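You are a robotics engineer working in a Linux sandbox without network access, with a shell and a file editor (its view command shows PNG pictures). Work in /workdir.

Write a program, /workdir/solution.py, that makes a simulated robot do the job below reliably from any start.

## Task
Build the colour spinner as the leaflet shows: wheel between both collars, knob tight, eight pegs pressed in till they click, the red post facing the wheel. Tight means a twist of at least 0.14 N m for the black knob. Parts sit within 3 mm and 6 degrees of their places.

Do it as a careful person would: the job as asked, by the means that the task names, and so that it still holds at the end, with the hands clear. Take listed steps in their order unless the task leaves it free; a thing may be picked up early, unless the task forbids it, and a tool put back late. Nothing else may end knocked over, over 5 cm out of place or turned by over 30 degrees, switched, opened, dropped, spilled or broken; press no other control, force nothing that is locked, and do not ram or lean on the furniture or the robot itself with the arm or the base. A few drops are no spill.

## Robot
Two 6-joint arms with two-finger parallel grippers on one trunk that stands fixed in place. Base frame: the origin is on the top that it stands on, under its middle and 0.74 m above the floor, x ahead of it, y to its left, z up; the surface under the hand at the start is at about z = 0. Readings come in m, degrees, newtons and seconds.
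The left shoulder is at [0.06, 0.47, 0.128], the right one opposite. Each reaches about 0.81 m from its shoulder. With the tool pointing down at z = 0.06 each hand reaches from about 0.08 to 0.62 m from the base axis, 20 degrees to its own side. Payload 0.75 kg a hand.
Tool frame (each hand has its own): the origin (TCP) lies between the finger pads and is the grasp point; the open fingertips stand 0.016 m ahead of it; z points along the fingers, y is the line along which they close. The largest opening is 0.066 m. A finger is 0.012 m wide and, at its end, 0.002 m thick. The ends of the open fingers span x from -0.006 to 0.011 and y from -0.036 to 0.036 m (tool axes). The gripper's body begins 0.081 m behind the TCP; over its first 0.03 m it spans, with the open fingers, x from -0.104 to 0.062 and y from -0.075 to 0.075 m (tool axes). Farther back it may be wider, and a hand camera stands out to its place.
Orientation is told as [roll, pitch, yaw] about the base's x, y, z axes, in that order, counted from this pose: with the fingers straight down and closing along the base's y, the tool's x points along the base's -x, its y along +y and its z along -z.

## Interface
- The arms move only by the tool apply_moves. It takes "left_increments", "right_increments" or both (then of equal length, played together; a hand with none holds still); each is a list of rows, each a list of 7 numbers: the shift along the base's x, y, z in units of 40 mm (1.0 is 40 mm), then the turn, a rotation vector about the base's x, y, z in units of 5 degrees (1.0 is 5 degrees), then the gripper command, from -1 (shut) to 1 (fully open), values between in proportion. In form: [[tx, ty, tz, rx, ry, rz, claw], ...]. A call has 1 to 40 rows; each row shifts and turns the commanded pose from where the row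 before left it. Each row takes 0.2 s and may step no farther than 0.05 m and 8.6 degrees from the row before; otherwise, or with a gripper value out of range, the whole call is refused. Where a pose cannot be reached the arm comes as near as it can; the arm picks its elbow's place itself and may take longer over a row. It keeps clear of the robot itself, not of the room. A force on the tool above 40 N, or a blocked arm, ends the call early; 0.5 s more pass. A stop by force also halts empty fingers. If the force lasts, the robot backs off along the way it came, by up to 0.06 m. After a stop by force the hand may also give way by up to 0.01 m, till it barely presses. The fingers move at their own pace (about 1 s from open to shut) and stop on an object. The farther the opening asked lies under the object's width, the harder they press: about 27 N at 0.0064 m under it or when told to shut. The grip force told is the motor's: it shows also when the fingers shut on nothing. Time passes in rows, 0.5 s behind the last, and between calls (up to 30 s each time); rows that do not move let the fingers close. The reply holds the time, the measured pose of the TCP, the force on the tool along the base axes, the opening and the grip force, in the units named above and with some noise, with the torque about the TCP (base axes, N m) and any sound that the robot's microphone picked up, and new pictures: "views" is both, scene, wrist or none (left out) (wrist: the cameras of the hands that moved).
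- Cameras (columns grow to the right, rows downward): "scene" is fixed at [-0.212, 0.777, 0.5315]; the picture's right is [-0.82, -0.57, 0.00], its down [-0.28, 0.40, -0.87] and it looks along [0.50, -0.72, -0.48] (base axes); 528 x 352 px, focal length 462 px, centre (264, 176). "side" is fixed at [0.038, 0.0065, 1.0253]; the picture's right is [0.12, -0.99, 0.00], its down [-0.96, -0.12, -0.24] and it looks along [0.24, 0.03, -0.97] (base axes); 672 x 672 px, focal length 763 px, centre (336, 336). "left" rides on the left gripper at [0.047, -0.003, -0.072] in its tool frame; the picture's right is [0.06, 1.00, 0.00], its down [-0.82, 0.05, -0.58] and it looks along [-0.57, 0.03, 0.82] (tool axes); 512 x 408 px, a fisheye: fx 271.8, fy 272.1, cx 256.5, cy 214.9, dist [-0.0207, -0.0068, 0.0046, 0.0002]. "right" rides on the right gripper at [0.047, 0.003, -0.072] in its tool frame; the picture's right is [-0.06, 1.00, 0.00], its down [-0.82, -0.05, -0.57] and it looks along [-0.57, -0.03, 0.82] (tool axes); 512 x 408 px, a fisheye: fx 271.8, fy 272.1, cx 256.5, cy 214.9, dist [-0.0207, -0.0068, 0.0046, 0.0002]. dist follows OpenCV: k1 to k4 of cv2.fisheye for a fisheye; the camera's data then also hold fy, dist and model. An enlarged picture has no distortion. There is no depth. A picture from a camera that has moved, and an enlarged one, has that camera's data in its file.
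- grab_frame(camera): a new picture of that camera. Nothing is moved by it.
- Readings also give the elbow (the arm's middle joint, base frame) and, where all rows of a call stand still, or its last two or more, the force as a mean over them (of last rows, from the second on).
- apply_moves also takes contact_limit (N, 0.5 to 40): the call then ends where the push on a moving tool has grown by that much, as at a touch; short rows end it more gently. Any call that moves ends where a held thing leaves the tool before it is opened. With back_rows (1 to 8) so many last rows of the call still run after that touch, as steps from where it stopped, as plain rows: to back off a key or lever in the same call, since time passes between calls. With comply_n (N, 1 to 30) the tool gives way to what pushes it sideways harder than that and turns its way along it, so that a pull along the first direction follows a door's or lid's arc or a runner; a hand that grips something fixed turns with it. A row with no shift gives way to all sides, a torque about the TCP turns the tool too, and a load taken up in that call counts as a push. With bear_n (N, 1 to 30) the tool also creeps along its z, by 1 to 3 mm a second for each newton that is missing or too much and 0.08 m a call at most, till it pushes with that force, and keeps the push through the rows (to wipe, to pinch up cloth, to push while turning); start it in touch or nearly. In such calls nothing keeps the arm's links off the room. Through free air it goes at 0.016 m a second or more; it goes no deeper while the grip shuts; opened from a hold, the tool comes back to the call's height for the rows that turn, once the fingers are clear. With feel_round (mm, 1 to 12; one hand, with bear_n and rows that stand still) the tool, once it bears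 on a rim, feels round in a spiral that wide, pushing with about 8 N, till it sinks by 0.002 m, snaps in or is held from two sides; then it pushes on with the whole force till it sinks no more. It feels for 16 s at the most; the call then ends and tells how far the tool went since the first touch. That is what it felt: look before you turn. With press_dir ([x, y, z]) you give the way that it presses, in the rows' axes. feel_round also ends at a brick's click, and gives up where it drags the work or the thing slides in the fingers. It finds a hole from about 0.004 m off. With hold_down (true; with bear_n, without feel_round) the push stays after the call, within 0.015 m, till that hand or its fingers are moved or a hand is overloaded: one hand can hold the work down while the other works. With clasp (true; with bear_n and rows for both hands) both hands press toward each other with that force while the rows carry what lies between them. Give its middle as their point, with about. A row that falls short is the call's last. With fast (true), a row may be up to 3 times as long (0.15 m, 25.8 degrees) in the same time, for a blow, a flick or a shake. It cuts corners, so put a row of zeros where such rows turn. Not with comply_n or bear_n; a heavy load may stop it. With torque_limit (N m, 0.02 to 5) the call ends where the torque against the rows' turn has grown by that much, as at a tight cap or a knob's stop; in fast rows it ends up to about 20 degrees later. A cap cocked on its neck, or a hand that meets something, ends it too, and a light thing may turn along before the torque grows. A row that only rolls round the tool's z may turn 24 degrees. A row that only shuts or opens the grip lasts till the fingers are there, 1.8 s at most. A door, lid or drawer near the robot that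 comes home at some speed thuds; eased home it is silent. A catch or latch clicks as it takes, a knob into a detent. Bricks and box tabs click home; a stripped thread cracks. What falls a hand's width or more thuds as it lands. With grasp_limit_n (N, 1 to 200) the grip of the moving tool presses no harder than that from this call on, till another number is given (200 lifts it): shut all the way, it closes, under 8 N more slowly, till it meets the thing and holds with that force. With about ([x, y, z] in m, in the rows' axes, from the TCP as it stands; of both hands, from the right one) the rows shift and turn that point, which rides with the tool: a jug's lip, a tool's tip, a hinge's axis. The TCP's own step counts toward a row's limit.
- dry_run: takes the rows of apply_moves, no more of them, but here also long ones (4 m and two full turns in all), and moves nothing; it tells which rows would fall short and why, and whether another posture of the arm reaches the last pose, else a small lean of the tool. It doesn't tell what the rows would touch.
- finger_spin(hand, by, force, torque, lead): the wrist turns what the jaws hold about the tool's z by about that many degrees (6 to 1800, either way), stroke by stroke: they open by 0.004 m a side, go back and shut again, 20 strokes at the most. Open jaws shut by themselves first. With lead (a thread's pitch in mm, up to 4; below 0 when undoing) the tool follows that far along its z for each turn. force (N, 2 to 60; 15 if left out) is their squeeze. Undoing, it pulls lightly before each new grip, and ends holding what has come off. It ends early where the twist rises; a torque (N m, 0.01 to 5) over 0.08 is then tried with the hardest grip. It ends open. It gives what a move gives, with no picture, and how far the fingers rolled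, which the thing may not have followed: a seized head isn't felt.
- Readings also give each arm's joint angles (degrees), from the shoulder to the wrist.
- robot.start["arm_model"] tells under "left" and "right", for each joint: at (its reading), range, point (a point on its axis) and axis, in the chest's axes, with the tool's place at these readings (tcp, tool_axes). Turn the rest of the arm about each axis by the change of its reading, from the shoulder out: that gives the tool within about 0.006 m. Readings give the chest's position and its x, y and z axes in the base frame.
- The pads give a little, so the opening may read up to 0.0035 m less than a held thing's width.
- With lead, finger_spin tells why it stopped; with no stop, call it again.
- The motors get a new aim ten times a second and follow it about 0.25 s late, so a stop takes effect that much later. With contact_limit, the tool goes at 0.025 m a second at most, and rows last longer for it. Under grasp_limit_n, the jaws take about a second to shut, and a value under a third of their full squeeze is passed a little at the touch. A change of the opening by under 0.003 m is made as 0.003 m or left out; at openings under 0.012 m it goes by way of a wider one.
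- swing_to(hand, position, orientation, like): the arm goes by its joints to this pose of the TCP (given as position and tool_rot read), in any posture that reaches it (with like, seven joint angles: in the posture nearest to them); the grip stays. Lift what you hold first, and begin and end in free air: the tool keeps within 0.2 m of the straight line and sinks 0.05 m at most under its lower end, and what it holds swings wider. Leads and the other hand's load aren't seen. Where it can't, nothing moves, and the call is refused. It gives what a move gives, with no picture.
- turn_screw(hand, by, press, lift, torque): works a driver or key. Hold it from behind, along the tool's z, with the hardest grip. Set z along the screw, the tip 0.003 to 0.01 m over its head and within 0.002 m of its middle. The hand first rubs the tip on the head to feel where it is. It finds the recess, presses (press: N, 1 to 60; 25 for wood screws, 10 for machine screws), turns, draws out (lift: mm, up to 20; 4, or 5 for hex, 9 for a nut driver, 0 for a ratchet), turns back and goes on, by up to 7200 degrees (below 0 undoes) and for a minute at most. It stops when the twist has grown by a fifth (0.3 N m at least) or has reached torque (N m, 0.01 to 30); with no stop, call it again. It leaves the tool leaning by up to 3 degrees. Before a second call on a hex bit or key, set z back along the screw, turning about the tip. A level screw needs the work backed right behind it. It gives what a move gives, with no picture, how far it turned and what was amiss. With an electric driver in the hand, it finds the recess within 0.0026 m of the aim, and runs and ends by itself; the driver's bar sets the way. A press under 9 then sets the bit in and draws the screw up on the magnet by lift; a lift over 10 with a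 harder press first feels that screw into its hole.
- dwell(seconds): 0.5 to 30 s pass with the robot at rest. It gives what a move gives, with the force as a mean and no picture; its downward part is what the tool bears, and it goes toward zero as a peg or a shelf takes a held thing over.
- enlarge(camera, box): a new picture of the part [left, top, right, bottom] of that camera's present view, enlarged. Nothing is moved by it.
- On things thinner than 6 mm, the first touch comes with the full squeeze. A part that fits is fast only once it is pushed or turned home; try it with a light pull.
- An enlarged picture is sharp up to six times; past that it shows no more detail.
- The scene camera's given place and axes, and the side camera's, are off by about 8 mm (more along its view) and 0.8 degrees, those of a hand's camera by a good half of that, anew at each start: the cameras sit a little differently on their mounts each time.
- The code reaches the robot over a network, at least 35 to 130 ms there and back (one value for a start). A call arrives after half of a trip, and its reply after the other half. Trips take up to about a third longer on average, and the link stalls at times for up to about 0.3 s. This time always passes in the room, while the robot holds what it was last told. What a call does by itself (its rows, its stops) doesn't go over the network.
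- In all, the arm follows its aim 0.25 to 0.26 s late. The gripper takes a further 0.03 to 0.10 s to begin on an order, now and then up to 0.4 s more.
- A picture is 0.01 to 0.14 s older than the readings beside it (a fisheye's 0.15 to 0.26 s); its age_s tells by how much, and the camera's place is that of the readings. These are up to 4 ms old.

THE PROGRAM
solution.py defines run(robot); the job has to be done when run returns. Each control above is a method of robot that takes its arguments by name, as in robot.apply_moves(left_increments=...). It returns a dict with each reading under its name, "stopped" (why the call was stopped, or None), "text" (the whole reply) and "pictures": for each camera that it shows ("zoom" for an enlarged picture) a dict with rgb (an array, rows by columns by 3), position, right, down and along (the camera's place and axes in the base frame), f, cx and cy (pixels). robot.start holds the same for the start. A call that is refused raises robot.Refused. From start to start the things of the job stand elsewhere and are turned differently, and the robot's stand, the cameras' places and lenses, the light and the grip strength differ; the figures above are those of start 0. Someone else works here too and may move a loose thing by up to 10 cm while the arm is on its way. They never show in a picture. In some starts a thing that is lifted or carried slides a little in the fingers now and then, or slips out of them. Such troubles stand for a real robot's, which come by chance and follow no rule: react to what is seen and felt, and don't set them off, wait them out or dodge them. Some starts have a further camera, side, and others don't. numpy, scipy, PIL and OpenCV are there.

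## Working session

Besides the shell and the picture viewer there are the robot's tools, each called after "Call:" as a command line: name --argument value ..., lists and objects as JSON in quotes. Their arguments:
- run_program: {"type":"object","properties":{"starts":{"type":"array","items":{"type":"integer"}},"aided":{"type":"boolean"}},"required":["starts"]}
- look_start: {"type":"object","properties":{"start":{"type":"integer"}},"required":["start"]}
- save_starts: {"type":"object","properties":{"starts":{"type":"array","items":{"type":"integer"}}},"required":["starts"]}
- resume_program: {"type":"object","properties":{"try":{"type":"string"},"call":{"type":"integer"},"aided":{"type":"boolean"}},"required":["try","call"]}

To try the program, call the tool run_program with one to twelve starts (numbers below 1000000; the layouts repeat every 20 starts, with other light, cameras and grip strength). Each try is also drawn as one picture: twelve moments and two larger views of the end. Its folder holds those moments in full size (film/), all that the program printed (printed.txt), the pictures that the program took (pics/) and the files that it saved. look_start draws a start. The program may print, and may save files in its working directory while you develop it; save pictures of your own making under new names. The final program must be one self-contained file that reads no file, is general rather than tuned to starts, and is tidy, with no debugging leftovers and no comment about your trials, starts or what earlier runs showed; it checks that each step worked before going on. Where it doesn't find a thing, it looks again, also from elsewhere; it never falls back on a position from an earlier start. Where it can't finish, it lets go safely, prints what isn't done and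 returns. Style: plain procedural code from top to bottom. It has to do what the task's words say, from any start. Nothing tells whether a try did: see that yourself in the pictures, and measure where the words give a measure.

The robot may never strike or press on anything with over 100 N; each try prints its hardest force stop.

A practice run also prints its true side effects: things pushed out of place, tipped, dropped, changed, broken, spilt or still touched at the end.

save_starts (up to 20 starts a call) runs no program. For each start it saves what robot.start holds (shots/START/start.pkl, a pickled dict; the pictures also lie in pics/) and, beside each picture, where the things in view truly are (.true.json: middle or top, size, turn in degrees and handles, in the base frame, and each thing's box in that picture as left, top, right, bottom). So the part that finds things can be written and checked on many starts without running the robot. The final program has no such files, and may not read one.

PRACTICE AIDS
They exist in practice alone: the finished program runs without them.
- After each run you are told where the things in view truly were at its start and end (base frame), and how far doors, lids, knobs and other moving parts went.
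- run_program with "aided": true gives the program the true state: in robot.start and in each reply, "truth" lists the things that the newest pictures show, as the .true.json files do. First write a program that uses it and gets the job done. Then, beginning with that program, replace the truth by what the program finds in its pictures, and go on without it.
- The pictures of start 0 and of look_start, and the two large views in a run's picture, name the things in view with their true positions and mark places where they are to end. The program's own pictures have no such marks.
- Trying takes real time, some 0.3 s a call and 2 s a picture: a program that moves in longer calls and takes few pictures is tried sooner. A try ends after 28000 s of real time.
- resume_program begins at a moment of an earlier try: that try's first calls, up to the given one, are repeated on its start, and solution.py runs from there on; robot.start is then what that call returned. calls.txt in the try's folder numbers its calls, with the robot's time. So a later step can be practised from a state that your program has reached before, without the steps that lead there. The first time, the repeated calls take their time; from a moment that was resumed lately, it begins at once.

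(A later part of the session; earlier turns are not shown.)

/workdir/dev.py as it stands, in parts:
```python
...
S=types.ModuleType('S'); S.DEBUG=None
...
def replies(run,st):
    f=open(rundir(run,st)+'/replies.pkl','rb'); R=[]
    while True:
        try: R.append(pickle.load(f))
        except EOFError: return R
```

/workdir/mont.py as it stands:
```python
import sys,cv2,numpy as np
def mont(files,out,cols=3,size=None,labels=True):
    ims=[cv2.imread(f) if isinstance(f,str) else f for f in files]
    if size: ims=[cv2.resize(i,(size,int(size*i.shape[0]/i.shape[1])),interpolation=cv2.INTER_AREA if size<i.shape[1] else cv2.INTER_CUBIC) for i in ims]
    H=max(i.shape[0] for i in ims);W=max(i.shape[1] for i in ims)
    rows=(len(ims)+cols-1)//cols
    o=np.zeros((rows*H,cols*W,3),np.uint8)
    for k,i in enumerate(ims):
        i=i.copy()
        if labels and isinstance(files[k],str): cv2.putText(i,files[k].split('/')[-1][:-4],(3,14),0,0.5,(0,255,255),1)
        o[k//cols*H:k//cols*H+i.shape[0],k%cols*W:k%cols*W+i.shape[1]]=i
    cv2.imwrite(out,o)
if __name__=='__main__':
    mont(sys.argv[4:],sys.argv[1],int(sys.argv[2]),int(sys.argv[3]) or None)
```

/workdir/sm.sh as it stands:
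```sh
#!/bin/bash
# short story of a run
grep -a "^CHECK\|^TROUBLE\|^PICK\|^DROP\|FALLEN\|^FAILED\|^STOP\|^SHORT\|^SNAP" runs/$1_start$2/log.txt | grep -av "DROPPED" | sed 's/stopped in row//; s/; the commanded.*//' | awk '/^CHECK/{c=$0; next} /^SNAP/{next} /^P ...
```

Call:
run_program --starts '[225,345,344,332,347,315,226,350,314,337]' --aided true

```text
start 225: the program ran to its end; ended at 934 s after 355 calls; force stops 0; side effects: none; picture: runs/040_start225/film.png
truly, at the start (base frame, m): spindle base middle [0.277, 0.11, 0.046], turned 175.0 degrees; brass collar middle [0.294, -0.104, 0.02], turned -95.0 degrees; colour wheel middle [0.27, 0.413, 0.022], turned -99.0 degrees; brass collar middle [0.289, -0.158, 0.02], turned -95.0 degrees; red marker post middle [0.316, -0.049, 0.045], turned 175.0 degrees; black knob middle [0.284, -0.216, 0.028], turned -95.0 degrees; white peg middle [0.237, -0.062, 0.02], turned -95.0 degrees; white peg middle [0.233, -0.107, 0.02], turned -95.0 degrees; white peg middle [0.229, -0.152, 0.02], turned -95.0 degrees; white peg middle [0.226, -0.196, 0.02], turned -95.0 degrees; white peg middle [0.189, -0.058, 0.02], turned -95.0 degrees; white peg middle [0.186, -0.103, 0.02], turned -95.0 degrees; white peg middle [0.182, -0.147, 0.02], turned -95.0 degrees; white peg middle [0.178, -0.192, 0.02], turned -95.0 degrees; colour spinner leaflet middle [0.535, 0.103, 0.133], turned -86.0 degrees; peg board middle [0.241, -0.13, 0.007], turned -95.0 degrees
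truly, at the end (base frame, m): spindle base middle [0.276, 0.111, 0.046], turned 175.0 degrees; brass collar middle [0.291, 0.109, 0.074], turned -110.0 degrees; colour wheel middle [0.292, 0.109, 0.052], turned 154.0 degrees; brass collar middle [0.292, 0.109, 0.03], turned 8.0 degrees; red marker post middle [0.202, 0.118, 0.049], turned 175.0 degrees; black knob middle [0.291, 0.109, 0.095], turned -32.0 degrees; white peg middle [0.261, 0.047, 0.052], turned -91.0 degrees; white peg middle [0.354, 0.079, 0.052], turned -2.0 degrees; white peg middle [0.322, 0.171, 0.052], turned 89.0 degrees; white peg middle [0.229, 0.14, 0.052], turned 178.0 degrees; white peg middle [0.314, 0.044, 0.052], turned -61.0 degrees; white peg middle [0.357, 0.132, 0.052], turned 43.0 degrees; white peg middle [0.269, 0.175, 0.052], turned 133.0 degrees; white peg middle [0.226, 0.087, 0.052], turned -152.0 degrees; wheel tray middle [0.27, 0.413, 0.007], turned -99.0 degrees; peg board middle [0.243, -0.132, 0.007], turned -94.0 degrees
The colour spinner is built.

start 345: the program ran to its end; ended at 945 s after 361 calls; force stops 0; side effects: none; picture: runs/040_start345/film.png
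truly, at the start (base frame, m): spindle base middle [0.277, 0.11, 0.046], turned 175.0 degrees; brass collar middle [0.294, -0.104, 0.02], turned -95.0 degrees; colour wheel middle [0.27, 0.413, 0.022], turned -99.0 degrees; brass collar middle [0.289, -0.158, 0.02], turned -95.0 degrees; red marker post middle [0.316, -0.049, 0.045], turned 175.0 degrees; black knob middle [0.284, -0.216, 0.028], turned -95.0 degrees; white peg middle [0.237, -0.062, 0.02], turned -95.0 degrees; white peg middle [0.233, -0.107, 0.02], turned -95.0 degrees; white peg middle [0.229, -0.152, 0.02], turned -95.0 degrees; white peg middle [0.226, -0.196, 0.02], turned -95.0 degrees; white peg middle [0.189, -0.058, 0.02], turned -95.0 degrees; white peg middle [0.186, -0.103, 0.02], turned -95.0 degrees; white peg middle [0.182, -0.147, 0.02], turned -95.0 degrees; white peg middle [0.178, -0.192, 0.02], turned -95.0 degrees; colour spinner leaflet middle [0.535, 0.103, 0.133], turned -86.0 degrees; peg board middle [0.241, -0.13, 0.007], turned -95.0 degrees
truly, at the end (base frame, m): spindle base middle [0.279, 0.11, 0.046], turned 176.0 degrees; brass collar middle [0.294, 0.109, 0.074], turned -127.0 degrees; colour wheel middle [0.294, 0.109, 0.052], turned 155.0 degrees; brass collar middle [0.294, 0.109, 0.03], turned -69.0 degrees; red marker post middle [0.204, 0.116, 0.049], turned 175.0 degrees; black knob middle [0.294, 0.108, 0.095], turned -14.0 degrees; white peg middle [0.264, 0.046, 0.052], turned -90.0 degrees; white peg middle [0.356, 0.079, 0.052], turned -1.0 degrees; white peg middle [0.324, 0.171, 0.052], turned 89.0 degrees; white peg middle [0.232, 0.138, 0.052], turned 179.0 degrees; white peg middle [0.317, 0.044, 0.052], turned -61.0 degrees; white peg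 middle [0.359, 0.132, 0.052], turned 44.0 degrees; white peg middle [0.271, 0.174, 0.052], turned 134.0 degrees; white peg middle [0.229, 0.086, 0.052], turned -164.0 degrees; wheel tray middle [0.27, 0.413, 0.007], turned -99.0 degrees; peg board middle [0.243, -0.133, 0.007], turned -95.0 degrees
The colour spinner is built.

start 344: the program ran to its end; ended at 935 s after 352 calls; force stops 0; side effects: none; picture: runs/040_start344/film.png
truly, at the start (base frame, m): spindle base middle [0.251, 0.137, 0.046], turned 21.0 degrees; brass collar middle [0.34, -0.103, 0.02], turned -90.0 degrees; colour wheel middle [0.299, 0.394, 0.022], turned -92.0 degrees; brass collar middle [0.335, -0.15, 0.02], turned 127.0 degrees; red marker post middle [0.358, -0.046, 0.045], turned -180.0 degrees; black knob middle [0.34, -0.215, 0.028], turned -90.0 degrees; white peg middle [0.28, -0.065, 0.02], turned -90.0 degrees; white peg middle [0.28, -0.11, 0.02], turned -90.0 degrees; white peg middle [0.28, -0.155, 0.02], turned -90.0 degrees; white peg middle [0.28, -0.2, 0.02], turned -90.0 degrees; white peg middle [0.232, -0.065, 0.02], turned -90.0 degrees; white peg middle [0.232, -0.11, 0.02], turned -90.0 degrees; white peg middle [0.232, -0.155, 0.02], turned -90.0 degrees; white peg middle [0.232, -0.2, 0.02], turned -90.0 degrees; peg board middle [0.29, -0.133, 0.007], turned -90.0 degrees; colour spinner leaflet middle [0.57, 0.102, 0.133], turned -86.0 degrees
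truly, at the end (base frame, m): spindle base middle [0.251, 0.137, 0.046], turned 21.0 degrees; brass collar middle [0.237, 0.132, 0.074], turned -128.0 degrees; colour wheel middle [0.237, 0.132, 0.052], turned 159.0 degrees; brass collar middle [0.237, 0.132, 0.03], turned -117.0 degrees; red marker post middle [0.321, 0.165, 0.049], turned 21.0 degrees; black knob middle [0.237, 0.131, 0.095], turned -40.0 degrees; white peg middle [0.213, 0.067, 0.052], turned -81.0 degrees; white peg middle [0.302, 0.108, 0.052], turned 10.0 degrees; white peg middle [0.261, 0.196, 0.052], turned 129.0 degrees; white peg middle [0.172, 0.156, 0.052], turned -98.0 degrees; white peg middle [0.265, 0.069, 0.052], turned -22.0 degrees; white peg middle [0.3, 0.16, 0.052], turned 54.0 degrees; white peg middle [0.208, 0.195, 0.052], turned 144.0 degrees; white peg middle [0.174, 0.103, 0.052], turned -140.0 degrees; wheel tray middle [0.299, 0.394, 0.007], turned -92.0 degrees; peg board middle [0.291, -0.135, 0.007], turned -90.0 degrees
Trouble: the knob is not where it was.
The colour spinner is built.

start 332: the program ran to its end; ended at 977 s after 376 calls; force stops 0; side effects: none; picture: runs/040_start332/film.png
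truly, at the start (base frame, m): spindle base middle [0.302, 0.142, 0.046], turned -88.0 degrees; brass collar middle [0.336, -0.109, 0.02], turned -92.0 degrees; colour wheel middle [0.331, 0.412, 0.022], turned -69.0 degrees; brass collar middle [0.333, -0.163, 0.02], turned -92.0 degrees; red marker post middle [0.355, -0.052, 0.045], turned 178.0 degrees; black knob middle [0.335, -0.239, 0.028], turned 105.0 degrees; white peg middle [0.277, -0.069, 0.02], turned -92.0 degrees; white peg middle [0.275, -0.114, 0.02], turned -92.0 degrees; white peg middle [0.273, -0.159, 0.02], turned -92.0 degrees; white peg middle [0.272, -0.204, 0.02], turned -92.0 degrees; white peg middle [0.229, -0.067, 0.02], turned -92.0 degrees; white peg middle [0.227, -0.112, 0.02], turned -92.0 degrees; white peg middle [0.225, -0.157, 0.02], turned -92.0 degrees; white peg middle [0.224, -0.202, 0.02], turned -92.0 degrees; peg board middle [0.284, -0.137, 0.007], turned -92.0 degrees; colour spinner leaflet middle [0.594, 0.166, 0.133], turned -88.0 degrees
truly, at the end (base frame, m): spindle base middle [0.302, 0.147, 0.046], turned -88.0 degrees; brass collar middle [0.302, 0.163, 0.074], turned 143.0 degrees; colour wheel middle [0.302, 0.163, 0.052], turned -158.0 degrees; brass collar middle [0.302, 0.162, 0.03], turned -130.0 degrees; red marker post middle [0.305, 0.072, 0.049], turned -88.0 degrees; black knob middle [0.302, 0.162, 0.095], turned 119.0 degrees; white peg middle [0.275, 0.099, 0.052], turned -116.0 degrees; white peg middle [0.365, 0.136, 0.052], turned -12.0 degrees; white peg middle [0.328, 0.226, 0.052], turned 49.0 degrees; white peg middle [0.238, 0.19, 0.052], turned 139.0 degrees; white peg middle [0.328, 0.099, 0.052], turned -86.0 degrees; white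 peg middle [0.366, 0.189, 0.052], turned 18.0 degrees; white peg middle [0.276, 0.227, 0.052], turned 95.0 degrees; white peg middle [0.238, 0.137, 0.052], turned -161.0 degrees; wheel tray middle [0.331, 0.412, 0.007], turned -69.0 degrees; peg board middle [0.284, -0.137, 0.007], turned -92.0 degrees
The colour spinner is built.

start 347: the program ran to its end; ended at 1152 s after 457 calls; force stops 0; side effects: none; picture: runs/040_start347/film.png
truly, at the start (base frame, m): spindle base middle [0.271, 0.132, 0.046], turned -87.0 degrees; brass collar middle [0.33, -0.099, 0.02], turned -86.0 degrees; colour wheel middle [0.311, 0.392, 0.022], turned -104.0 degrees; brass collar middle [0.334, -0.152, 0.02], turned -86.0 degrees; red marker post middle [0.344, -0.04, 0.045], turned -176.0 degrees; black knob middle [0.338, -0.21, 0.028], turned -86.0 degrees; white peg middle [0.268, -0.065, 0.02], turned -86.0 degrees; white peg middle [0.271, -0.11, 0.02], turned -86.0 degrees; white peg middle [0.274, -0.155, 0.02], turned -86.0 degrees; white peg middle [0.277, -0.2, 0.02], turned -86.0 degrees; white peg middle [0.22, -0.068, 0.02], turned -86.0 degrees; white peg middle [0.223, -0.113, 0.02], turned -86.0 degrees; white peg middle [0.226, -0.158, 0.02], turned -86.0 degrees; white peg middle [0.229, -0.203, 0.02], turned -86.0 degrees; peg board middle [0.282, -0.132, 0.007], turned -86.0 degrees; colour spinner leaflet middle [0.586, 0.134, 0.133], turned -81.0 degrees
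truly, at the end (base frame, m): spindle base middle [0.271, 0.132, 0.046], turned -87.0 degrees; brass collar middle [0.27, 0.147, 0.074], turned 148.0 degrees; colour wheel middle [0.27, 0.147, 0.052], turned 160.0 degrees; brass collar middle [0.27, 0.147, 0.03], turned -160.0 degrees; red marker post middle [0.275, 0.056, 0.049], turned -87.0 degrees; black knob middle [0.27, 0.147, 0.095], turned -23.0 degrees; white peg middle [0.3, 0.085, 0.052], turned -32.0 degrees; white peg middle [0.247, 0.082, 0.052], turned 101.0 degrees; white peg middle [0.294, 0.212, 0.052], turned 117.0 degrees; white peg middle [0.205, 0.171, 0.052], turned -152.0 degrees; white peg middle [0.335, 0.124, 0.052], turned 28.0 degrees; white peg middle [0.333, 0.177, 0.052], turned 72.0 degrees; white peg middle [0.241, 0.21, 0.052], turned 165.0 degrees; white peg middle [0.208, 0.118, 0.052], turned -151.0 degrees; wheel tray middle [0.311, 0.392, 0.007], turned -104.0 degrees; peg board middle [0.281, -0.132, 0.007], turned -86.0 degrees
Trouble: the peg is not seen in the fingers.
The colour spinner is built.

start 315: the program ran to its end; ended at 987 s after 367 calls; force stops 0; side effects: none; picture: runs/040_start315/film.png
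truly, at the start (base frame, m): spindle base middle [0.294, 0.128, 0.046], turned -96.0 degrees; brass collar middle [0.324, -0.101, 0.02], turned 137.0 degrees; colour wheel middle [0.309, 0.418, 0.022], turned -104.0 degrees; brass collar middle [0.342, -0.156, 0.02], turned -87.0 degrees; red marker post middle [0.354, -0.044, 0.045], turned -177.0 degrees; black knob middle [0.344, -0.214, 0.028], turned -87.0 degrees; white peg middle [0.277, -0.067, 0.02], turned -87.0 degrees; white peg middle [0.28, -0.112, 0.02], turned -87.0 degrees; white peg middle [0.282, -0.157, 0.02], turned -87.0 degrees; white peg middle [0.284, -0.202, 0.02], turned -87.0 degrees; white peg middle [0.23, -0.069, 0.02], turned -87.0 degrees; white peg middle [0.232, -0.114, 0.02], turned -87.0 degrees; white peg middle [0.234, -0.159, 0.02], turned -87.0 degrees; white peg middle [0.236, -0.204, 0.02], turned -87.0 degrees; peg board middle [0.291, -0.134, 0.007], turned -87.0 degrees; colour spinner leaflet middle [0.585, 0.173, 0.133], turned -96.0 degrees
truly, at the end (base frame, m): spindle base middle [0.294, 0.128, 0.046], turned -96.0 degrees; brass collar middle [0.296, 0.144, 0.074], turned -20.0 degrees; colour wheel middle [0.296, 0.144, 0.052], turned 156.0 degrees; brass collar middle [0.296, 0.143, 0.03], turned -153.0 degrees; red marker post middle [0.287, 0.055, 0.048], turned -96.0 degrees; black knob middle [0.295, 0.143, 0.095], turned -40.0 degrees; white peg middle [0.267, 0.081, 0.052], turned -83.0 degrees; white peg middle [0.359, 0.115, 0.052], turned 6.0 degrees; white peg middle [0.324, 0.207, 0.052], turned 97.0 degrees; white peg middle [0.233, 0.172, 0.052], turned -144.0 degrees; white peg middle [0.32, 0.079, 0.052], turned -38.0 degrees; white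 peg middle [0.36, 0.168, 0.052], turned 66.0 degrees; white peg middle [0.271, 0.209, 0.052], turned 171.0 degrees; white peg middle [0.231, 0.119, 0.052], turned -113.0 degrees; wheel tray middle [0.309, 0.418, 0.007], turned -104.0 degrees; peg board middle [0.292, -0.134, 0.007], turned -88.0 degrees
The colour spinner is built.

start 226: the program ran to its end; ended at 1443 s after 494 calls; force stops 0; side effects: none; picture: runs/040_start226/film.png
truly, at the start (base frame, m): spindle base middle [0.239, 0.123, 0.046], turned 156.0 degrees; brass collar middle [0.34, -0.103, 0.02], turned -90.0 degrees; colour wheel middle [0.307, 0.433, 0.022], turned -83.0 degrees; brass collar middle [0.327, -0.163, 0.02], turned -13.0 degrees; red marker post middle [0.358, -0.046, 0.045], turned -180.0 degrees; black knob middle [0.34, -0.215, 0.028], turned -90.0 degrees; white peg middle [0.28, -0.065, 0.02], turned -90.0 degrees; white peg middle [0.28, -0.11, 0.02], turned -90.0 degrees; white peg middle [0.28, -0.155, 0.02], turned -90.0 degrees; white peg middle [0.28, -0.2, 0.02], turned -90.0 degrees; white peg middle [0.232, -0.065, 0.02], turned -90.0 degrees; white peg middle [0.232, -0.11, 0.02], turned -90.0 degrees; white peg middle [0.232, -0.155, 0.02], turned -90.0 degrees; white peg middle [0.232, -0.2, 0.02], turned -90.0 degrees; peg board middle [0.29, -0.133, 0.007], turned -90.0 degrees; colour spinner leaflet middle [0.584, 0.166, 0.133], turned -92.0 degrees
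truly, at the end (base frame, m): spindle base middle [0.169, 0.193, 0.046], turned 155.0 degrees; brass collar middle [0.183, 0.186, 0.074], turned -106.0 degrees; colour wheel middle [0.183, 0.186, 0.052], turned -105.0 degrees; brass collar middle [0.182, 0.186, 0.03], turned 1.0 degrees; red marker post middle [0.356, -0.047, 0.045], turned 179.0 degrees; black knob middle [0.182, 0.186, 0.095], turned -133.0 degrees; white peg middle [0.279, -0.066, 0.02], turned -91.0 degrees; white peg middle [0.302, -0.201, 0.021], turned -92.0 degrees; white peg middle [0.291, -0.161, 0.021], turned -107.0 degrees; white peg middle [0.116, 0.205, 0.052], turned -131.0 degrees; white peg middle [0.229, -0.079, 0.021], turned 9.0 degrees; white peg middle [0.325, -0.147, 0.021], turned 31.0 degrees; white peg middle [0.156, -0.048, 0.007], turned 94.0 degrees; white peg middle [0.296, 0.038, 0.006], turned 116.0 degrees; wheel tray middle [0.307, 0.433, 0.007], turned -83.0 degrees; peg board middle [0.288, -0.134, 0.007], turned -90.0 degrees
Trouble: the peg does not snap in.
Trouble: the peg is not seen in the fingers.
Trouble: the fingers missed the peg.
Trouble: the peg is not seen in the fingers.
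Trouble: the peg is not seen in the fingers.
Trouble: the fingers missed the peg.
Trouble: the fingers missed the peg.
Trouble: the fingers missed the peg.
Not done: peg 2, peg 3, peg 4, peg 5, peg 6, peg 7, peg 8, the red post.

start 350: the program ran to its end; ended at 1064 s after 415 calls; force stops 0; side effects: none; picture: runs/040_start350/film.png
truly, at the start (base frame, m): spindle base middle [0.264, 0.026, 0.046], turned -93.0 degrees; brass collar middle [0.34, -0.203, 0.02], turned -90.0 degrees; colour wheel middle [0.305, 0.305, 0.022], turned -95.0 degrees; brass collar middle [0.34, -0.257, 0.02], turned -90.0 degrees; red marker post middle [0.358, -0.146, 0.045], turned 180.0 degrees; black knob middle [0.34, -0.315, 0.028], turned -90.0 degrees; white peg middle [0.28, -0.165, 0.02], turned -90.0 degrees; white peg middle [0.28, -0.21, 0.02], turned -90.0 degrees; white peg middle [0.28, -0.255, 0.02], turned -90.0 degrees; white peg middle [0.28, -0.301, 0.02], turned -90.0 degrees; white peg middle [0.232, -0.166, 0.02], turned -90.0 degrees; white peg middle [0.232, -0.211, 0.02], turned -90.0 degrees; white peg middle [0.232, -0.256, 0.02], turned -90.0 degrees; white peg middle [0.232, -0.301, 0.02], turned -90.0 degrees; red t-shirt middle [0.344, 0.576, 0.05], its own corners (two of the hem, then the upper outer ends) [[0.301, 0.478, 0.006], [0.319, 0.51, 0.005], [0.384, 0.48, 0.034], [0.369, 0.48, 0.008]], the middle of its top edge [0.366, 0.634, 0.083], 12% lying open; washing basket middle [0.35, 0.58, 0.043], turned 180.0 degrees
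truly, at the end (base frame, m): spindle base middle [0.263, 0.024, 0.046], turned -92.0 degrees; brass collar middle [0.264, 0.039, 0.074], turned -100.0 degrees; colour wheel middle [0.264, 0.039, 0.052], turned -158.0 degrees; brass collar middle [0.264, 0.039, 0.03], turned 6.0 degrees; red marker post middle [0.261, -0.051, 0.049], turned -92.0 degrees; black knob middle [0.264, 0.039, 0.095], turned -48.0 degrees; white peg middle [0.237, -0.024, 0.052], turned -83.0 degrees; white peg middle [0.328, 0.012, 0.052], turned 21.0 degrees; white peg middle [0.291, 0.103, 0.052], turned 110.0 degrees; white peg middle [0.238, 0.103, 0.052], turned 173.0 degrees; white peg middle [0.29, -0.025, 0.052], turned -38.0 degrees; white peg middle [0.328, 0.065, 0.052], turned 51.0 degrees; white peg middle [0.201, 0.067, 0.052], turned -159.0 degrees; white peg middle [0.2, 0.014, 0.052], turned 6.0 degrees; wheel tray middle [0.305, 0.305, 0.007], turned -95.0 degrees; peg board middle [0.289, -0.233, 0.007], turned -90.0 degrees
Trouble: the peg does not snap in.
Trouble: the post does not enter its socket.
The colour spinner is built.

start 314: the program ran to its end; ended at 992 s after 411 calls; force stops 0; side effects: none; picture: runs/040_start314/film.png
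truly, at the start (base frame, m): spindle base middle [0.26, 0.029, 0.046], turned -166.0 degrees; brass collar middle [0.346, -0.19, 0.02], turned -123.0 degrees; colour wheel middle [0.286, 0.311, 0.022], turned -75.0 degrees; brass collar middle [0.34, -0.257, 0.02], turned -90.0 degrees; red marker post middle [0.358, -0.146, 0.045], turned -180.0 degrees; black knob middle [0.34, -0.315, 0.028], turned -90.0 degrees; white peg middle [0.28, -0.165, 0.02], turned -90.0 degrees; white peg middle [0.28, -0.21, 0.02], turned -90.0 degrees; white peg middle [0.28, -0.255, 0.02], turned -90.0 degrees; white peg middle [0.28, -0.3, 0.02], turned -90.0 degrees; white peg middle [0.232, -0.165, 0.02], turned -90.0 degrees; white peg middle [0.232, -0.21, 0.02], turned -90.0 degrees; white peg middle [0.232, -0.255, 0.02], turned -90.0 degrees; white peg middle [0.232, -0.3, 0.02], turned -90.0 degrees; red t-shirt middle [0.344, 0.576, 0.05], its own corners (two of the hem, then the upper outer ends) [[0.301, 0.478, 0.006], [0.319, 0.51, 0.005], [0.384, 0.48, 0.034], [0.369, 0.48, 0.008]], the middle of its top edge [0.366, 0.635, 0.083], 12% lying open; washing basket middle [0.35, 0.58, 0.043], turned -180.0 degrees
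truly, at the end (base frame, m): spindle base middle [0.26, 0.028, 0.046], turned -166.0 degrees; brass collar middle [0.275, 0.032, 0.074], turned -154.0 degrees; colour wheel middle [0.275, 0.032, 0.052], turned -153.0 degrees; brass collar middle [0.275, 0.032, 0.03], turned -10.0 degrees; red marker post middle [0.187, 0.009, 0.049], turned -165.0 degrees; black knob middle [0.275, 0.032, 0.095], turned -49.0 degrees; white peg middle [0.253, -0.034, 0.052], turned -79.0 degrees; white peg middle [0.34, 0.01, 0.052], turned 24.0 degrees; white peg middle [0.296, 0.097, 0.052], turned 116.0 degrees; white peg middle [0.243, 0.094, 0.052], turned 176.0 degrees; white peg middle [0.306, -0.03, 0.052], turned -34.0 degrees; white peg middle [0.336, 0.063, 0.052], turned 57.0 degrees; white peg middle [0.209, 0.054, 0.052], turned -154.0 degrees; white peg middle [0.213, 0.001, 0.052], turned -3.0 degrees; peg board middle [0.291, -0.234, 0.007], turned -90.0 degrees; wheel tray middle [0.286, 0.311, 0.007], turned -75.0 degrees
Trouble: the collar is not where it was.
The colour spinner is built.

start 337: the program ran to its end; ended at 1001 s after 386 calls; force stops 0; side effects: none; picture: runs/040_start337/film.png
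truly, at the start (base frame, m): spindle base middle [0.289, 0.134, 0.046], turned 72.0 degrees; brass collar middle [0.328, -0.103, 0.02], turned -89.0 degrees; colour wheel middle [0.319, 0.412, 0.022], turned -102.0 degrees; brass collar middle [0.329, -0.157, 0.02], turned -89.0 degrees; red marker post middle [0.345, -0.046, 0.045], turned -179.0 degrees; black knob middle [0.33, -0.215, 0.028], turned -89.0 degrees; white peg middle [0.268, -0.066, 0.02], turned -89.0 degrees; white peg middle [0.268, -0.111, 0.02], turned -89.0 degrees; white peg middle [0.269, -0.156, 0.02], turned -89.0 degrees; white peg middle [0.269, -0.201, 0.02], turned -89.0 degrees; white peg middle [0.22, -0.067, 0.02], turned -89.0 degrees; white peg middle [0.22, -0.112, 0.02], turned -89.0 degrees; white peg middle [0.221, -0.157, 0.02], turned -89.0 degrees; white peg middle [0.221, -0.202, 0.02], turned -89.0 degrees; peg board middle [0.279, -0.134, 0.007], turned -89.0 degrees; colour spinner leaflet middle [0.583, 0.11, 0.133], turned -88.0 degrees
truly, at the end (base frame, m): spindle base middle [0.289, 0.137, 0.046], turned 72.0 degrees; brass collar middle [0.285, 0.124, 0.074], turned -150.0 degrees; colour wheel middle [0.285, 0.124, 0.052], turned 160.0 degrees; brass collar middle [0.285, 0.123, 0.03], turned -61.0 degrees; red marker post middle [0.312, 0.209, 0.049], turned 72.0 degrees; black knob middle [0.285, 0.123, 0.095], turned -37.0 degrees; white peg middle [0.261, 0.059, 0.052], turned -80.0 degrees; white peg middle [0.35, 0.1, 0.052], turned 10.0 degrees; white peg middle [0.309, 0.188, 0.052], turned 100.0 degrees; white peg middle [0.22, 0.148, 0.052], turned -155.0 degrees; white peg middle [0.314, 0.061, 0.052], turned -50.0 degrees; white peg middle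 [0.348, 0.152, 0.052], turned 55.0 degrees; white peg middle [0.256, 0.186, 0.052], turned 144.0 degrees; white peg middle [0.222, 0.095, 0.052], turned -127.0 degrees; wheel tray middle [0.319, 0.412, 0.007], turned -102.0 degrees; peg board middle [0.278, -0.134, 0.007], turned -89.0 degrees
The colour spinner is built.
```

```bash
cd /workdir && ./sm.sh 040 226 | head -50; grep -a "see base\|^CHECK" runs/040_start226/log.txt | cut -c1-100 | head -30
```

```text
CHECK 4 call 64
PICK knob right lean 35 spin 165 yaw -178 merit 0.75 relay [0. 0. 1.]
PICK knob left lean 0.0 spin 285 yaw -78 merit 0.99  [0. 0. 1.]
STOP  11 (left hand): the torque grew by the amount asked
CHECK 5 call 158
PICK peg left lean 35 spin 270 yaw -90 merit 0.73  [0. 0. 1.]
TROUBLE the peg does not snap in
PICK peg left lean 40 spin 270 yaw -90 merit 0.17  [0. 0. 1.]
TROUBLE the peg is not seen in the fingers
PICK peg left lean 45 spin 270 yaw -90 merit 0.11  [0. 0. 1.]
CHECK 6 call 315
PICK peg left lean 35 spin 270 yaw -90 merit 0.73  [0. 0. 1.]
TROUBLE the fingers missed the peg
PICK peg left lean 35 spin 270 yaw -90 merit 0.73  [0. 0. 1.]
TROUBLE the peg is not seen in the fingers
PICK peg left lean -45 spin 180 yaw -90 merit 0.26  [0. 1. 0.]
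TROUBLE the peg is not seen in the fingers
PICK peg right lean 100 spin 0 yaw -265 merit 0.42 relay [-0.1  1.   0. ]
PICK peg left lean 20 spin 270 yaw -90 merit 0.78  [0. 0. 1.]
TROUBLE the fingers missed the peg
PICK peg right lean -85 spin 180 yaw 86 merit 0.41 relay [-0.1 -1.   0. ]
PICK peg left lean 30 spin 285 yaw -75 merit 0.68  [0. 0. 1.]
TROUBLE the fingers missed the peg
PICK peg right lean -105 spin 180 yaw -245 merit 0.52 relay [ 0.4 -0.9  0. ]
PICK peg left lean 35 spin 300 yaw -60 merit 0.59  [0. 0. 1.]
TROUBLE the fingers missed the peg
CHECK 0 call 0
see base 0.82 156 [31.2 -0.8  1.2] [0.1 0.1 0.5] at [241.7 121.8   0.2] 156.8 err [ 1.2  0.1 -0.3 -2
see base 0.93 148 [0.3 1.4 0.2] [0.3 0.1 0.1] at [240.  121.7   0.4] 156.3 err [ 1.1  0.1 -0.2 -2.1 
see base 0.91 141 [-0.1  0.  -0. ] [ 0.1 -0.1 -0.1] at [240.  121.8   0.4] 156.2 err [ 1.1  0.2 -0.3
CHECK 1 call 12
see base 0.91 150 [ 1.  -4.9 -1.7] [-0.   0.1 -1.1] at [177.2 190.9  -0.3] 154.8 err [ 1.1  0.2 -0.3
see base 0.89 149 [ 0.3 -0.2  0.2] [-0.1  0.   0. ] at [177.  191.4  -0.3] 154.9 err [ 1.1  0.2 -0.3
see base 0.86 120 [0.2 0.2 0.3] [-0.   0.   0.1] at [177.2 192.2  -0.5] 155.1 err [ 1.1  0.2 -0.3 -2
see base 0.85 110 [-0.2 -0.1  0.2] [-0.1  0.   0. ] at [177.4 192.2  -0.5] 155.1 err [ 1.1  0.2 -0.3
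see base 0.88 148 [ 0.2 -0.2 -0. ] [-0.  0. -0.] at [177.3 192.4  -0.5] 155.1 err [ 1.1  0.2 -0.3 -2
CHECK 2 call 31
see base 0.91 126 [6.2 5.3 0.9] [0.2 0.  0.2] at [171.5 191.6  -0.1] 155.5 err [ 1.5  0.2 -0.2 -2.  
see base 0.88 87 [-0.7 -0.9  0.1] [-0.  -0.  -0.3] at [172.  192.1  -0.1] 155.3 err [ 1.4  0.2 -0.2 
see base 0.71 56 [-0.1 -0.1 -0. ] [-0.  -0.  -0.1] at [172.1 192.1  -0.1] 155.3 err [ 1.4  0.2 -0.2 
see base 0.91 130 [0.3 0.8 0.1] [ 0.1 -0.1  0.1] at [171.6 191.6  -0.1] 155.3 err [ 1.4  0.2 -0.2 -2
CHECK 3 call 50
CHECK 4 call 64
CHECK 5 call 158
CHECK 6 call 315
```

View /workdir/runs/040_start226/film.png

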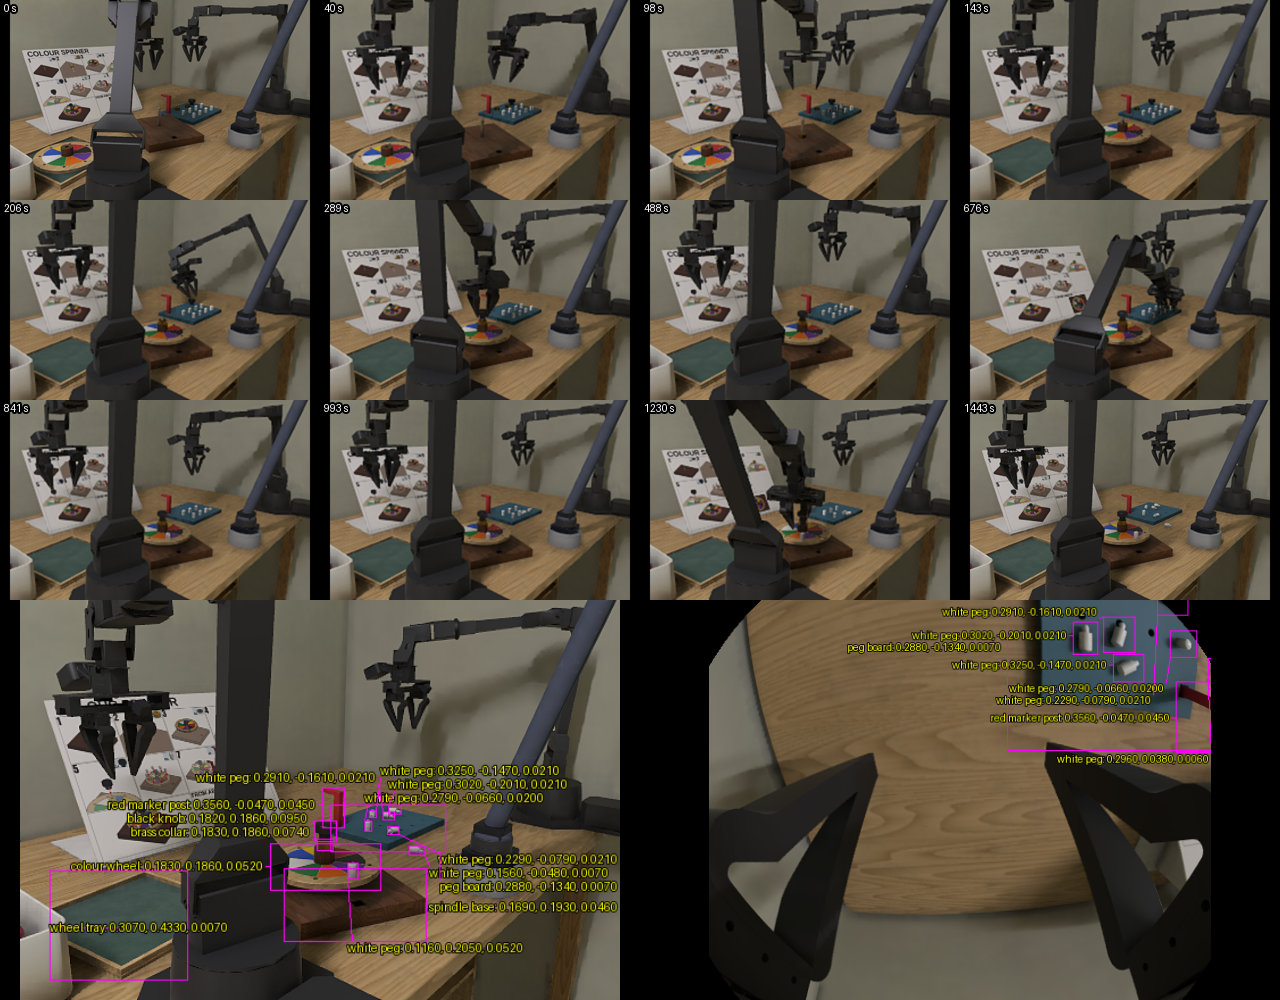

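```bash
cd /workdir && cat > lg.py <<'EOF'
import sys,re,glob
run,st,a,b=sys.argv[1:5]
L=open(glob.glob(f'runs/{int(run):03d}_start{st}')[0]+'/log.txt',errors='ignore').read().split('\n')
on=False
keys=sys.argv[5].split(',') if len(sys.argv)>5 else None
for l in L:
    m=re.match(r'SHOT (\d+)',l)
    if m:
        n=int(m.group(1)); on=int(a)<=n<int(b)
    if on and (keys is None or any(k in l for k in keys)):
        l=re.sub(r' dq \[.*?\]','',l); l=re.sub(r' lead \[.*?\]','',l); l=re.sub(r' M \[.*?\]','',l); l=re.sub(r' err .*','',l); l=re.sub(r' +',' ',l)
        print(l[:170])
EOF
grep -a -n "^SHOT\|^CHECK 5\|^TROUBLE\|^CHECK 6" runs/040_start226/log.txt | grep -a -B1 "CHECK\|TROUBLE" | tr '\n' ' ' | cut -c1-900; echo; python3 lg.py 40 226 0 200 | awk '/^CHECK 5/{f=1} f' | grep -av "spot\|sectors" | head -75
```

```text
343:SHOT 54 left 347:CHECK 5 call 158 -- 565:SHOT 80 left 583:TROUBLE the peg does not snap in -- 662:SHOT 91 left 664:TROUBLE the peg is not seen in the fingers -- 773:SHOT 108 left 787:CHECK 6 call 315 -- 832:SHOT 116 left 837:TROUBLE the fingers missed the peg -- 935:SHOT 132 left 937:TROUBLE the peg is not seen in the fingers -- 1083:SHOT 154 left 1085:TROUBLE the peg is not seen in the fingers -- 1164:SHOT 167 left 1169:TROUBLE the fingers missed the peg -- 1272:SHOT 185 left 1277:TROUBLE the fingers missed the peg -- 1352:SHOT 198 left 1357:TROUBLE the fingers missed the peg 

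CHECK 5 call 158
 move l 483.0 [179.6 186.6 186.8] miss [0.7 0.2 0.8] [ 0.1 -0.1 -0. 0.1 0. 0.1] F [ 1.1 0.2 -0.8] w 0.0659 0.0 
SHOT 55 left
see wheel 1.00 286 [-0.3 0.4 0.1] [-0. 0. 0.5] at [184.8 186.9 36.2] -34.8
 move l 485.5 [360.6 379.5 197. ] miss [-3.3 -0.4 1. ] [-0.4 -0.4 0.2 0.2 0.5 -0.5] F [-3. 0.9 -1.1] w 0.0659 0.1 
 move r 488.2 [ 296.9 -130. 237.9] miss [-1.6 1.4 1.9] [ 0.2 0.2 -0.6 0.2 0.6 -0.1] F [-2.3 -3.4 -1. ] w 0.0656 0.0 
SHOT 56 right
see board 0.86 215 [ 0.4 -1.1 -0.1] [0. 0. 0.] at [ 293.5 -131.7 0.2] -89.9
PICK peg left lean 35 spin 270 yaw -90 merit 0.73 [0. 0. 1.]
 move r 491.1 [ 363.9 -321.5 199. ] miss [-0.1 -1.6 3. ] [-0.3 -0.3 -0.2 0.1 0.4 0. ] F [2.1 1.8 0.7] w 0.0656 0.0 
 move l 497.6 [ 234.4 -148.6 58.9] miss [-0.8 1.6 -0.5] [-0.1 -0.3 0.7 0.1 -0.4 0. ] F [ 0.3 -0.9 0.4] w 0.031 0.0 
SHOT 57 left
see board 0.91 106 [1. 2.8 1.5] [ 0.1 -0.1 -0.1] at [ 295. -132.8 0.2] -90.0
 refit peg [ 236.9 -155.4 14.4] [0. 0. 1.] 0.96
 move l 500.5 [ 234.5 -150.6 34.1] miss [-2.4 0.3 -1. ] [-0.2 -0. 0.2 0.3 0. -0.1] F [-0.1 -0.2 1. ] w 0.031 0.1 
SHOT 58 left
see board 0.69 68 [-0.2 -0.1 0.2] [ 0. -0. 0.] at [ 294.9 -132.6 0.2] -90.0
 refit peg [ 236.8 -154.8 14.7] [0. 0. 1.] 0.96
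 pick miss [ 0.5 -2.3 1.3]
 move l 504.2 [ 236.1 -151. 35.5] miss [-0.7 -0.7 0.2] [-0. 0.2 -0.4 -0.2 0.4 0. ] F [-1.1 -1. 1.8] w 0.031 0.1 
SHOT 59 left
see board 0.65 62 [ 0. -0.1 -0. ] [ 0. -0. -0.] at [ 294.8 -132.6 0.2] -90.0
 refit peg [ 236.7 -154.4 14.7] [0. 0. 1.] 0.96
 pick miss [-1. -0.7 0.5]
 move l 506.3 [ 236.6 -151.3 35.5] miss [ 0.5 -0.2 0. ] [ 0.1 0. 0.1 -0.4 -0.2 0.4] F [-0.8 -0.4 4. ] w 0.0112 33.2 
 move l 509.1 [ 237.7 -150.3 62.6] miss [ 1.1 0.9 -2.9] [ 0.1 0.2 0. 0.4 0.1 -0. ] F [-0.1 0. -2.9] w 0.0112 33.1 
SHOT 60 left
 held peg 0.94 [-0. -1.4 -1.1] [-0.7 -0. -0. ] in tool [ 8.9 0. 20.6] world [ 237.6 -154.7 40.7] [-0.2 0.3]
 putting 0.73
 move l 514.6 [177.1 253.9 151.8] miss [ 0.6 -0.5 1.8] [ 0.1 -0.3 -0.1 -0.1 -0. 0.1] F [ 1.9 -2.5 0.6] w 0.0112 32.9 
SHOT 61 left
 held peg 0.97 [ 0.1 -0.7 -0.4] [ 0.5 -0. 0. ] in tool [ 8.5 0.1 21.2] world [172.2 254.2 129.4] [-0.5 0.6]
see wheel 0.99 128 [-0.5 -1. -0.3] [ 0.2 0. -0.2] at [183.5 186. 35.9] -34.9
 move l 517.9 [176.7 252.1 87.7] miss [ 0. -1.7 0.9] [-0.2 -0.3 -0. -0.1 -0.3 -0.2] F [-0.5 -1.2 0.7] w 0.0112 33.1 
SHOT 62 left
 held peg 0.89 [-0. -0.9 -0.6] [-0.3 -0.1 0. ] in tool [ 8.1 0.1 22.3] world [170.7 252.5 64.7] [0. 0.4]
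see wheel 0.92 76 [ 0.7 -0.1 -0.2] [-0.1 -0. 0.4] at [184. 185.6 35.8] -35.0
 hover miss [1.2 1.4 0.5]
 move l 520.4 [178.7 252.7 87.2] miss [ 0.7 -0.6 0.1] [ 0. -0.2 0.1 -0. -0.3 -0. ] F [-0.3 -0.3 1.8] w 0.0112 33.1 
SHOT 63 left
 held peg 0.86 [ 0. -0.4 -0.2] [ 0.7 -0.1 0. ] in tool [ 7.9 0.2 22.7] world [172.4 253.2 64. ] [-0.8 0.5]
see wheel 0.90 76 [-0.3 0. -0. ] [-0.1 0. -0. ] at [183.7 185.7 35.7] -35.0
 hover miss [-0.6 0.8 -0.1]
 move l 523.0 [179.6 252.9 88.2] miss [ 1. -0.5 0.9] [ 0.1 0.2 -0.3 -0. 0.4 0.4] F [ 0. -1. 1.9] w 0.0112 33.2 
SHOT 64 left
 held peg 0.89 [ 0. -0.1 -0.1] [-0.2 0. 0. ] in tool [ 7.9 0.2 22.8] world [172.7 253.4 65.1] [0.7 0.3]
see wheel 0.91 85 [0.2 0. 0.1] [-0.1 0. 0.1] at [183.9 185.6 35.8] -34.9
 hover miss [-0.9 0.4 0.9]
 move l 524.7 [178.7 252.9 74.7] miss [-0.4 -0. 0.4] [ 0. -0.2 0.1 -0.1 -0.1 -0.6] F [ 0.9 -0.5 3.5] w 0.0112 33.1 
 LAND 0.6 0 [-0.2 0.4 5.4] [ 0.9 -0.5 3.5]
 move l 525.9 [178.9 252.6 72.8] miss [ 0.2 -0.3 3.5] [-0.1 -0.4 -0.3 0.1 0.6 -0.3] F [ 0.3 0.5 18. ] w 0.0112 32.6 
 PRESS 4 [-0.4 0.7 3.5] [ 0.3 0.5 18. ] False
 move l 526.9 [178.9 252.6 72.6] miss [ 0.2 -0.3 3.3] [-0.1 -0.4 -0.3 0.1 0.6 -0.1] F [-0.1 -0.3 22. ] w 0.0112 33.0 
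 PRESS 8 [-0.4 0.7 3.3] [-0.1 -0.3 22. ] False
 move l 528.0 [179.3 252.8 72.5] miss [ 0.6 -0.1 3.2] [-0.1 -0.5 -0.3 0.2 0.4 -0.1] F [-1.1 -2.5 25.1] w 0.0112 32.5 
 PRESS 12 [-0.8 0.4 3.2] [-1.1 -2.5 25.1] False
 move l 529.0 [179.9 253. 72.6] miss [1.2 0.1 3.4] [-0.1 -0.6 -0.3 0.4 0.4 0.2] F [ 0.4 -3.4 29.3] w 0.0112 32.7 
 PRESS 15 [-1.3 0.2 3.3] [ 0.4 -3.4 29.3] False
 move l 530.0 [182.3 253.2 69.1] miss [ 3.7 0.2 -0. ] [-0.2 -0.4 -0.2 1.1 -0.6 -0.1] F [-0.2 -5.8 24. ] w 0.0112 32.4 
 PRESS 18 [-3.7 -0.3 -0.2] [-0.2 -5.8 24. ] False
 move l 531.1 [182.2 252.6 71.2] miss [-0.1 -0.7 1. ] [-0. -0.2 -0. -0.2 -0. -0.3] F [-1.1 0.7 -0.9] w 0.0112 33.2 
 move l 532.5 [183.1 252.3 86.4] miss [ 0.8 -0.2 0.2] [ 0.1 0.3 -0.3 -0. 0.4 0.4] F [-0.2 -0.1 -2.7] w 0.0112 33.1 
 move l 535.0 [180.1 254.3 87.5] miss [1.1 0.3 0.2] [ 0.2 0.1 -0.1 0.1 0.1 0. ] F [-0.7 -0.3 0.6] w 0.0112 32.9 
SHOT 65 left
 held peg 0.72 [ 0.1 -2. 2.7] [-0.3 -0.1 -0. ] in tool [ 7.9 0.2 22.8] world [173.4 254.8 64.3] [0.4 0.1]
see wheel 0.90 75 [ 0.3 -0.5 0.1] [-0.1 -0. -0.1] at [183.9 185.1 35.9] -37.5
 hover miss [ 2.1 -0.2 0.2]
 move l 537.5 [182.9 253.7 87.4] miss [0.8 0.1 0.1] [ 0.1 0.1 -0.1 0.1 0.1 0. ] F [ 0.8 -0.6 1.3] w 0.0112 32.5 
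SHOT 66 left
 held peg 0.59 [ 0.1 -1.9 2.8] [-0.5 -0.1 -0. ] in tool [ 7.9 0.2 22.8] world [176.2 254.6 64.2] [0.3 0.2]
see wheel 0.91 80 [ 0.1 0. -0.1] [0. 0.1 0.4] at [184. 185. 35.8] -37.6
 hover miss [-0.5 -0.3 0.1]
 move l 539.2 [183.1 253.6 73.7] miss [ 0. -0.1 -0.5] [-0. -0. 0.1 -0. -0.2 -0.3] F [0.3 0.8 1.4] w 0.0112 33.1 
 LAND 0.6 0 [-0.6 -0.2 4.5] [0.3 0.8 1.4]
 move l 540.4 [183.3 253.4 69.5] miss [ 0.2 -0.2 0.3] [-0. 0.1 -0.2 0. 0.2 -0.1] F [ 2.4 -1.2 11.4] w 0.0112 33.5 Traceback (most recent call last):
  File "/workdir/lg.py", line 12, in <module>
    print(l[:170])
    ~~~~~^^^^^^^^^
BrokenPipeError: [Errno 32] Broken pipe
```

```bash
cd /workdir && cat > t76.py <<'EOF'
from dev import *
import re
S.DEBUG=None; S.LOG=lambda *a:0
run,st=sys.argv[1:3]
R=replies(run,st)
print(len(R),[type(x) for x in R[20]], R[20][0],R[20][1])
shots=[r for r in R if isinstance(r[4],dict) and r[4].get('truth')]
print(len(shots), shots[3][4]['truth'][0])
EOF
python3 t76.py 40 226 | cut -c1-400; cat devhead.py | cut -c1-220 | head -60; grep -a "^fingers" runs/040_start226/log.txt
```

```text
494 [<class 'int'>, <class 'str'>, <class 'dict'>, <class 'dict'>, <class 'dict'>] 21 apply_moves
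494 {'name': 'spindle base', 'centre': [0.239, 0.123, 0.046], 'size': [0.23, 0.19, 0.091], 'yaw': 156.0, 'tilt': 0, 'foot_top_z': [0.0, 0.091]}


import pickle, time  #DEV
np.set_printoptions(precision=1, suppress=True, linewidth=250)  #DEV
SHOTS = []  #DEV
def LOG(*a):  #DEV
    with open('log.txt', 'a') as f: print(*[np.round(x, 2) if isinstance(x, np.ndarray) and abs(x).max() < 2 else x for x in a], file=f)  #DEV
def SOUND(reply):  #DEV
    return ' | '.join(l for l in reply['text'].split('\n') if not l.startswith(('left', 'right', 'chest', 'clock', 'hardest', 'stops so')))[:300]  #DEV
def DEBUG(shot, frame, points, visible, hits):  #DEV
    shot.setdefault('marks', []).append((project(shot, carry(frame, points)), visible, hits))  #DEV
def FLUSH():  #DEV
    if SHOTS and SHOTS[-1]:  #DEV
        shot = SHOTS[-1]; SHOTS[-1] = None  #DEV
        pickle.dump({k: v for k, v in shot.items() if k not in ('plain', 'tints', 'rgb', 'free')} | {'png': cv2.imencode('.png', shot['rgb'][:, :, ::-1])[1]}, open('shot%03d.pkl' % len(SHOTS), 'wb'))  #DEV
def KEEP(side, shot):  #DEV
    import copy  #DEV
    FLUSH(); SHOTS.append(shot); LOG('SHOT', len(SHOTS), side)  #DEV
    shot['job'] = copy.deepcopy({k: v for k, v in job.items() if k != 'robot'})  #DEV
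    shot['state'] = copy.deepcopy((side, job['doubt'], arms, things))  #DEV
class COUNTED:  #DEV
    def __init__(self, robot, n=0): self.robot, self.n, self.start, self.Refused = robot, n, robot.start, robot.Refused  #DEV
    def __getattr__(self, name):  #DEV
        self.n += 1  #DEV
        def call(**k):  #DEV
            r = getattr(self.robot, name)(**k)  #DEV
            with open('replies.pkl', 'ab') as f: pickle.dump((self.n, name, {a: b for a, b in k.items() if 'incre' not in a}, {s: (a['command'], a['aim_known'], a['way']) for s, a in arms.items()}, {a: b for a, b in r.it
            return r  #DEV
        return call  #DEV
def CHECK(name):  #DEV
    LOG('CHECK', name, 'call', job['robot'].n)  #DEV
    pickle.dump(({k: v for k, v in job.items() if k != 'robot'}, arms, things, job['robot'].n), open('state%03d.pkl' % job['robot'].n, 'wb'))  #DEV
def RESTORE(robot):  #DEV
    import base64  #DEV
    j, a, t, n = pickle.loads(base64.b64decode(STATE)); job.update(j, robot=COUNTED(robot, n)); arms.update(a); things.update(t)  #DEV
def TRUTH(side, name):  #DEV
    if 'truth' in job['robot'].start:  #DEV
        for t in job['robot'].grab_frame(camera=side).get('truth', []):  #DEV
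            if any(n in t['name'] for n in ([name] if isinstance(name, str) else name)) and (name != 'peg' or t['centre'][2] > 0.03): LOG('   TRUTH', t['name'], t['centre'], t['yaw'], t['tilt'])  #DEV
fingers right [3.  0.6 4.8] 1.0
fingers left [-1.5  2.   3.4] 0.9479166666666666
```

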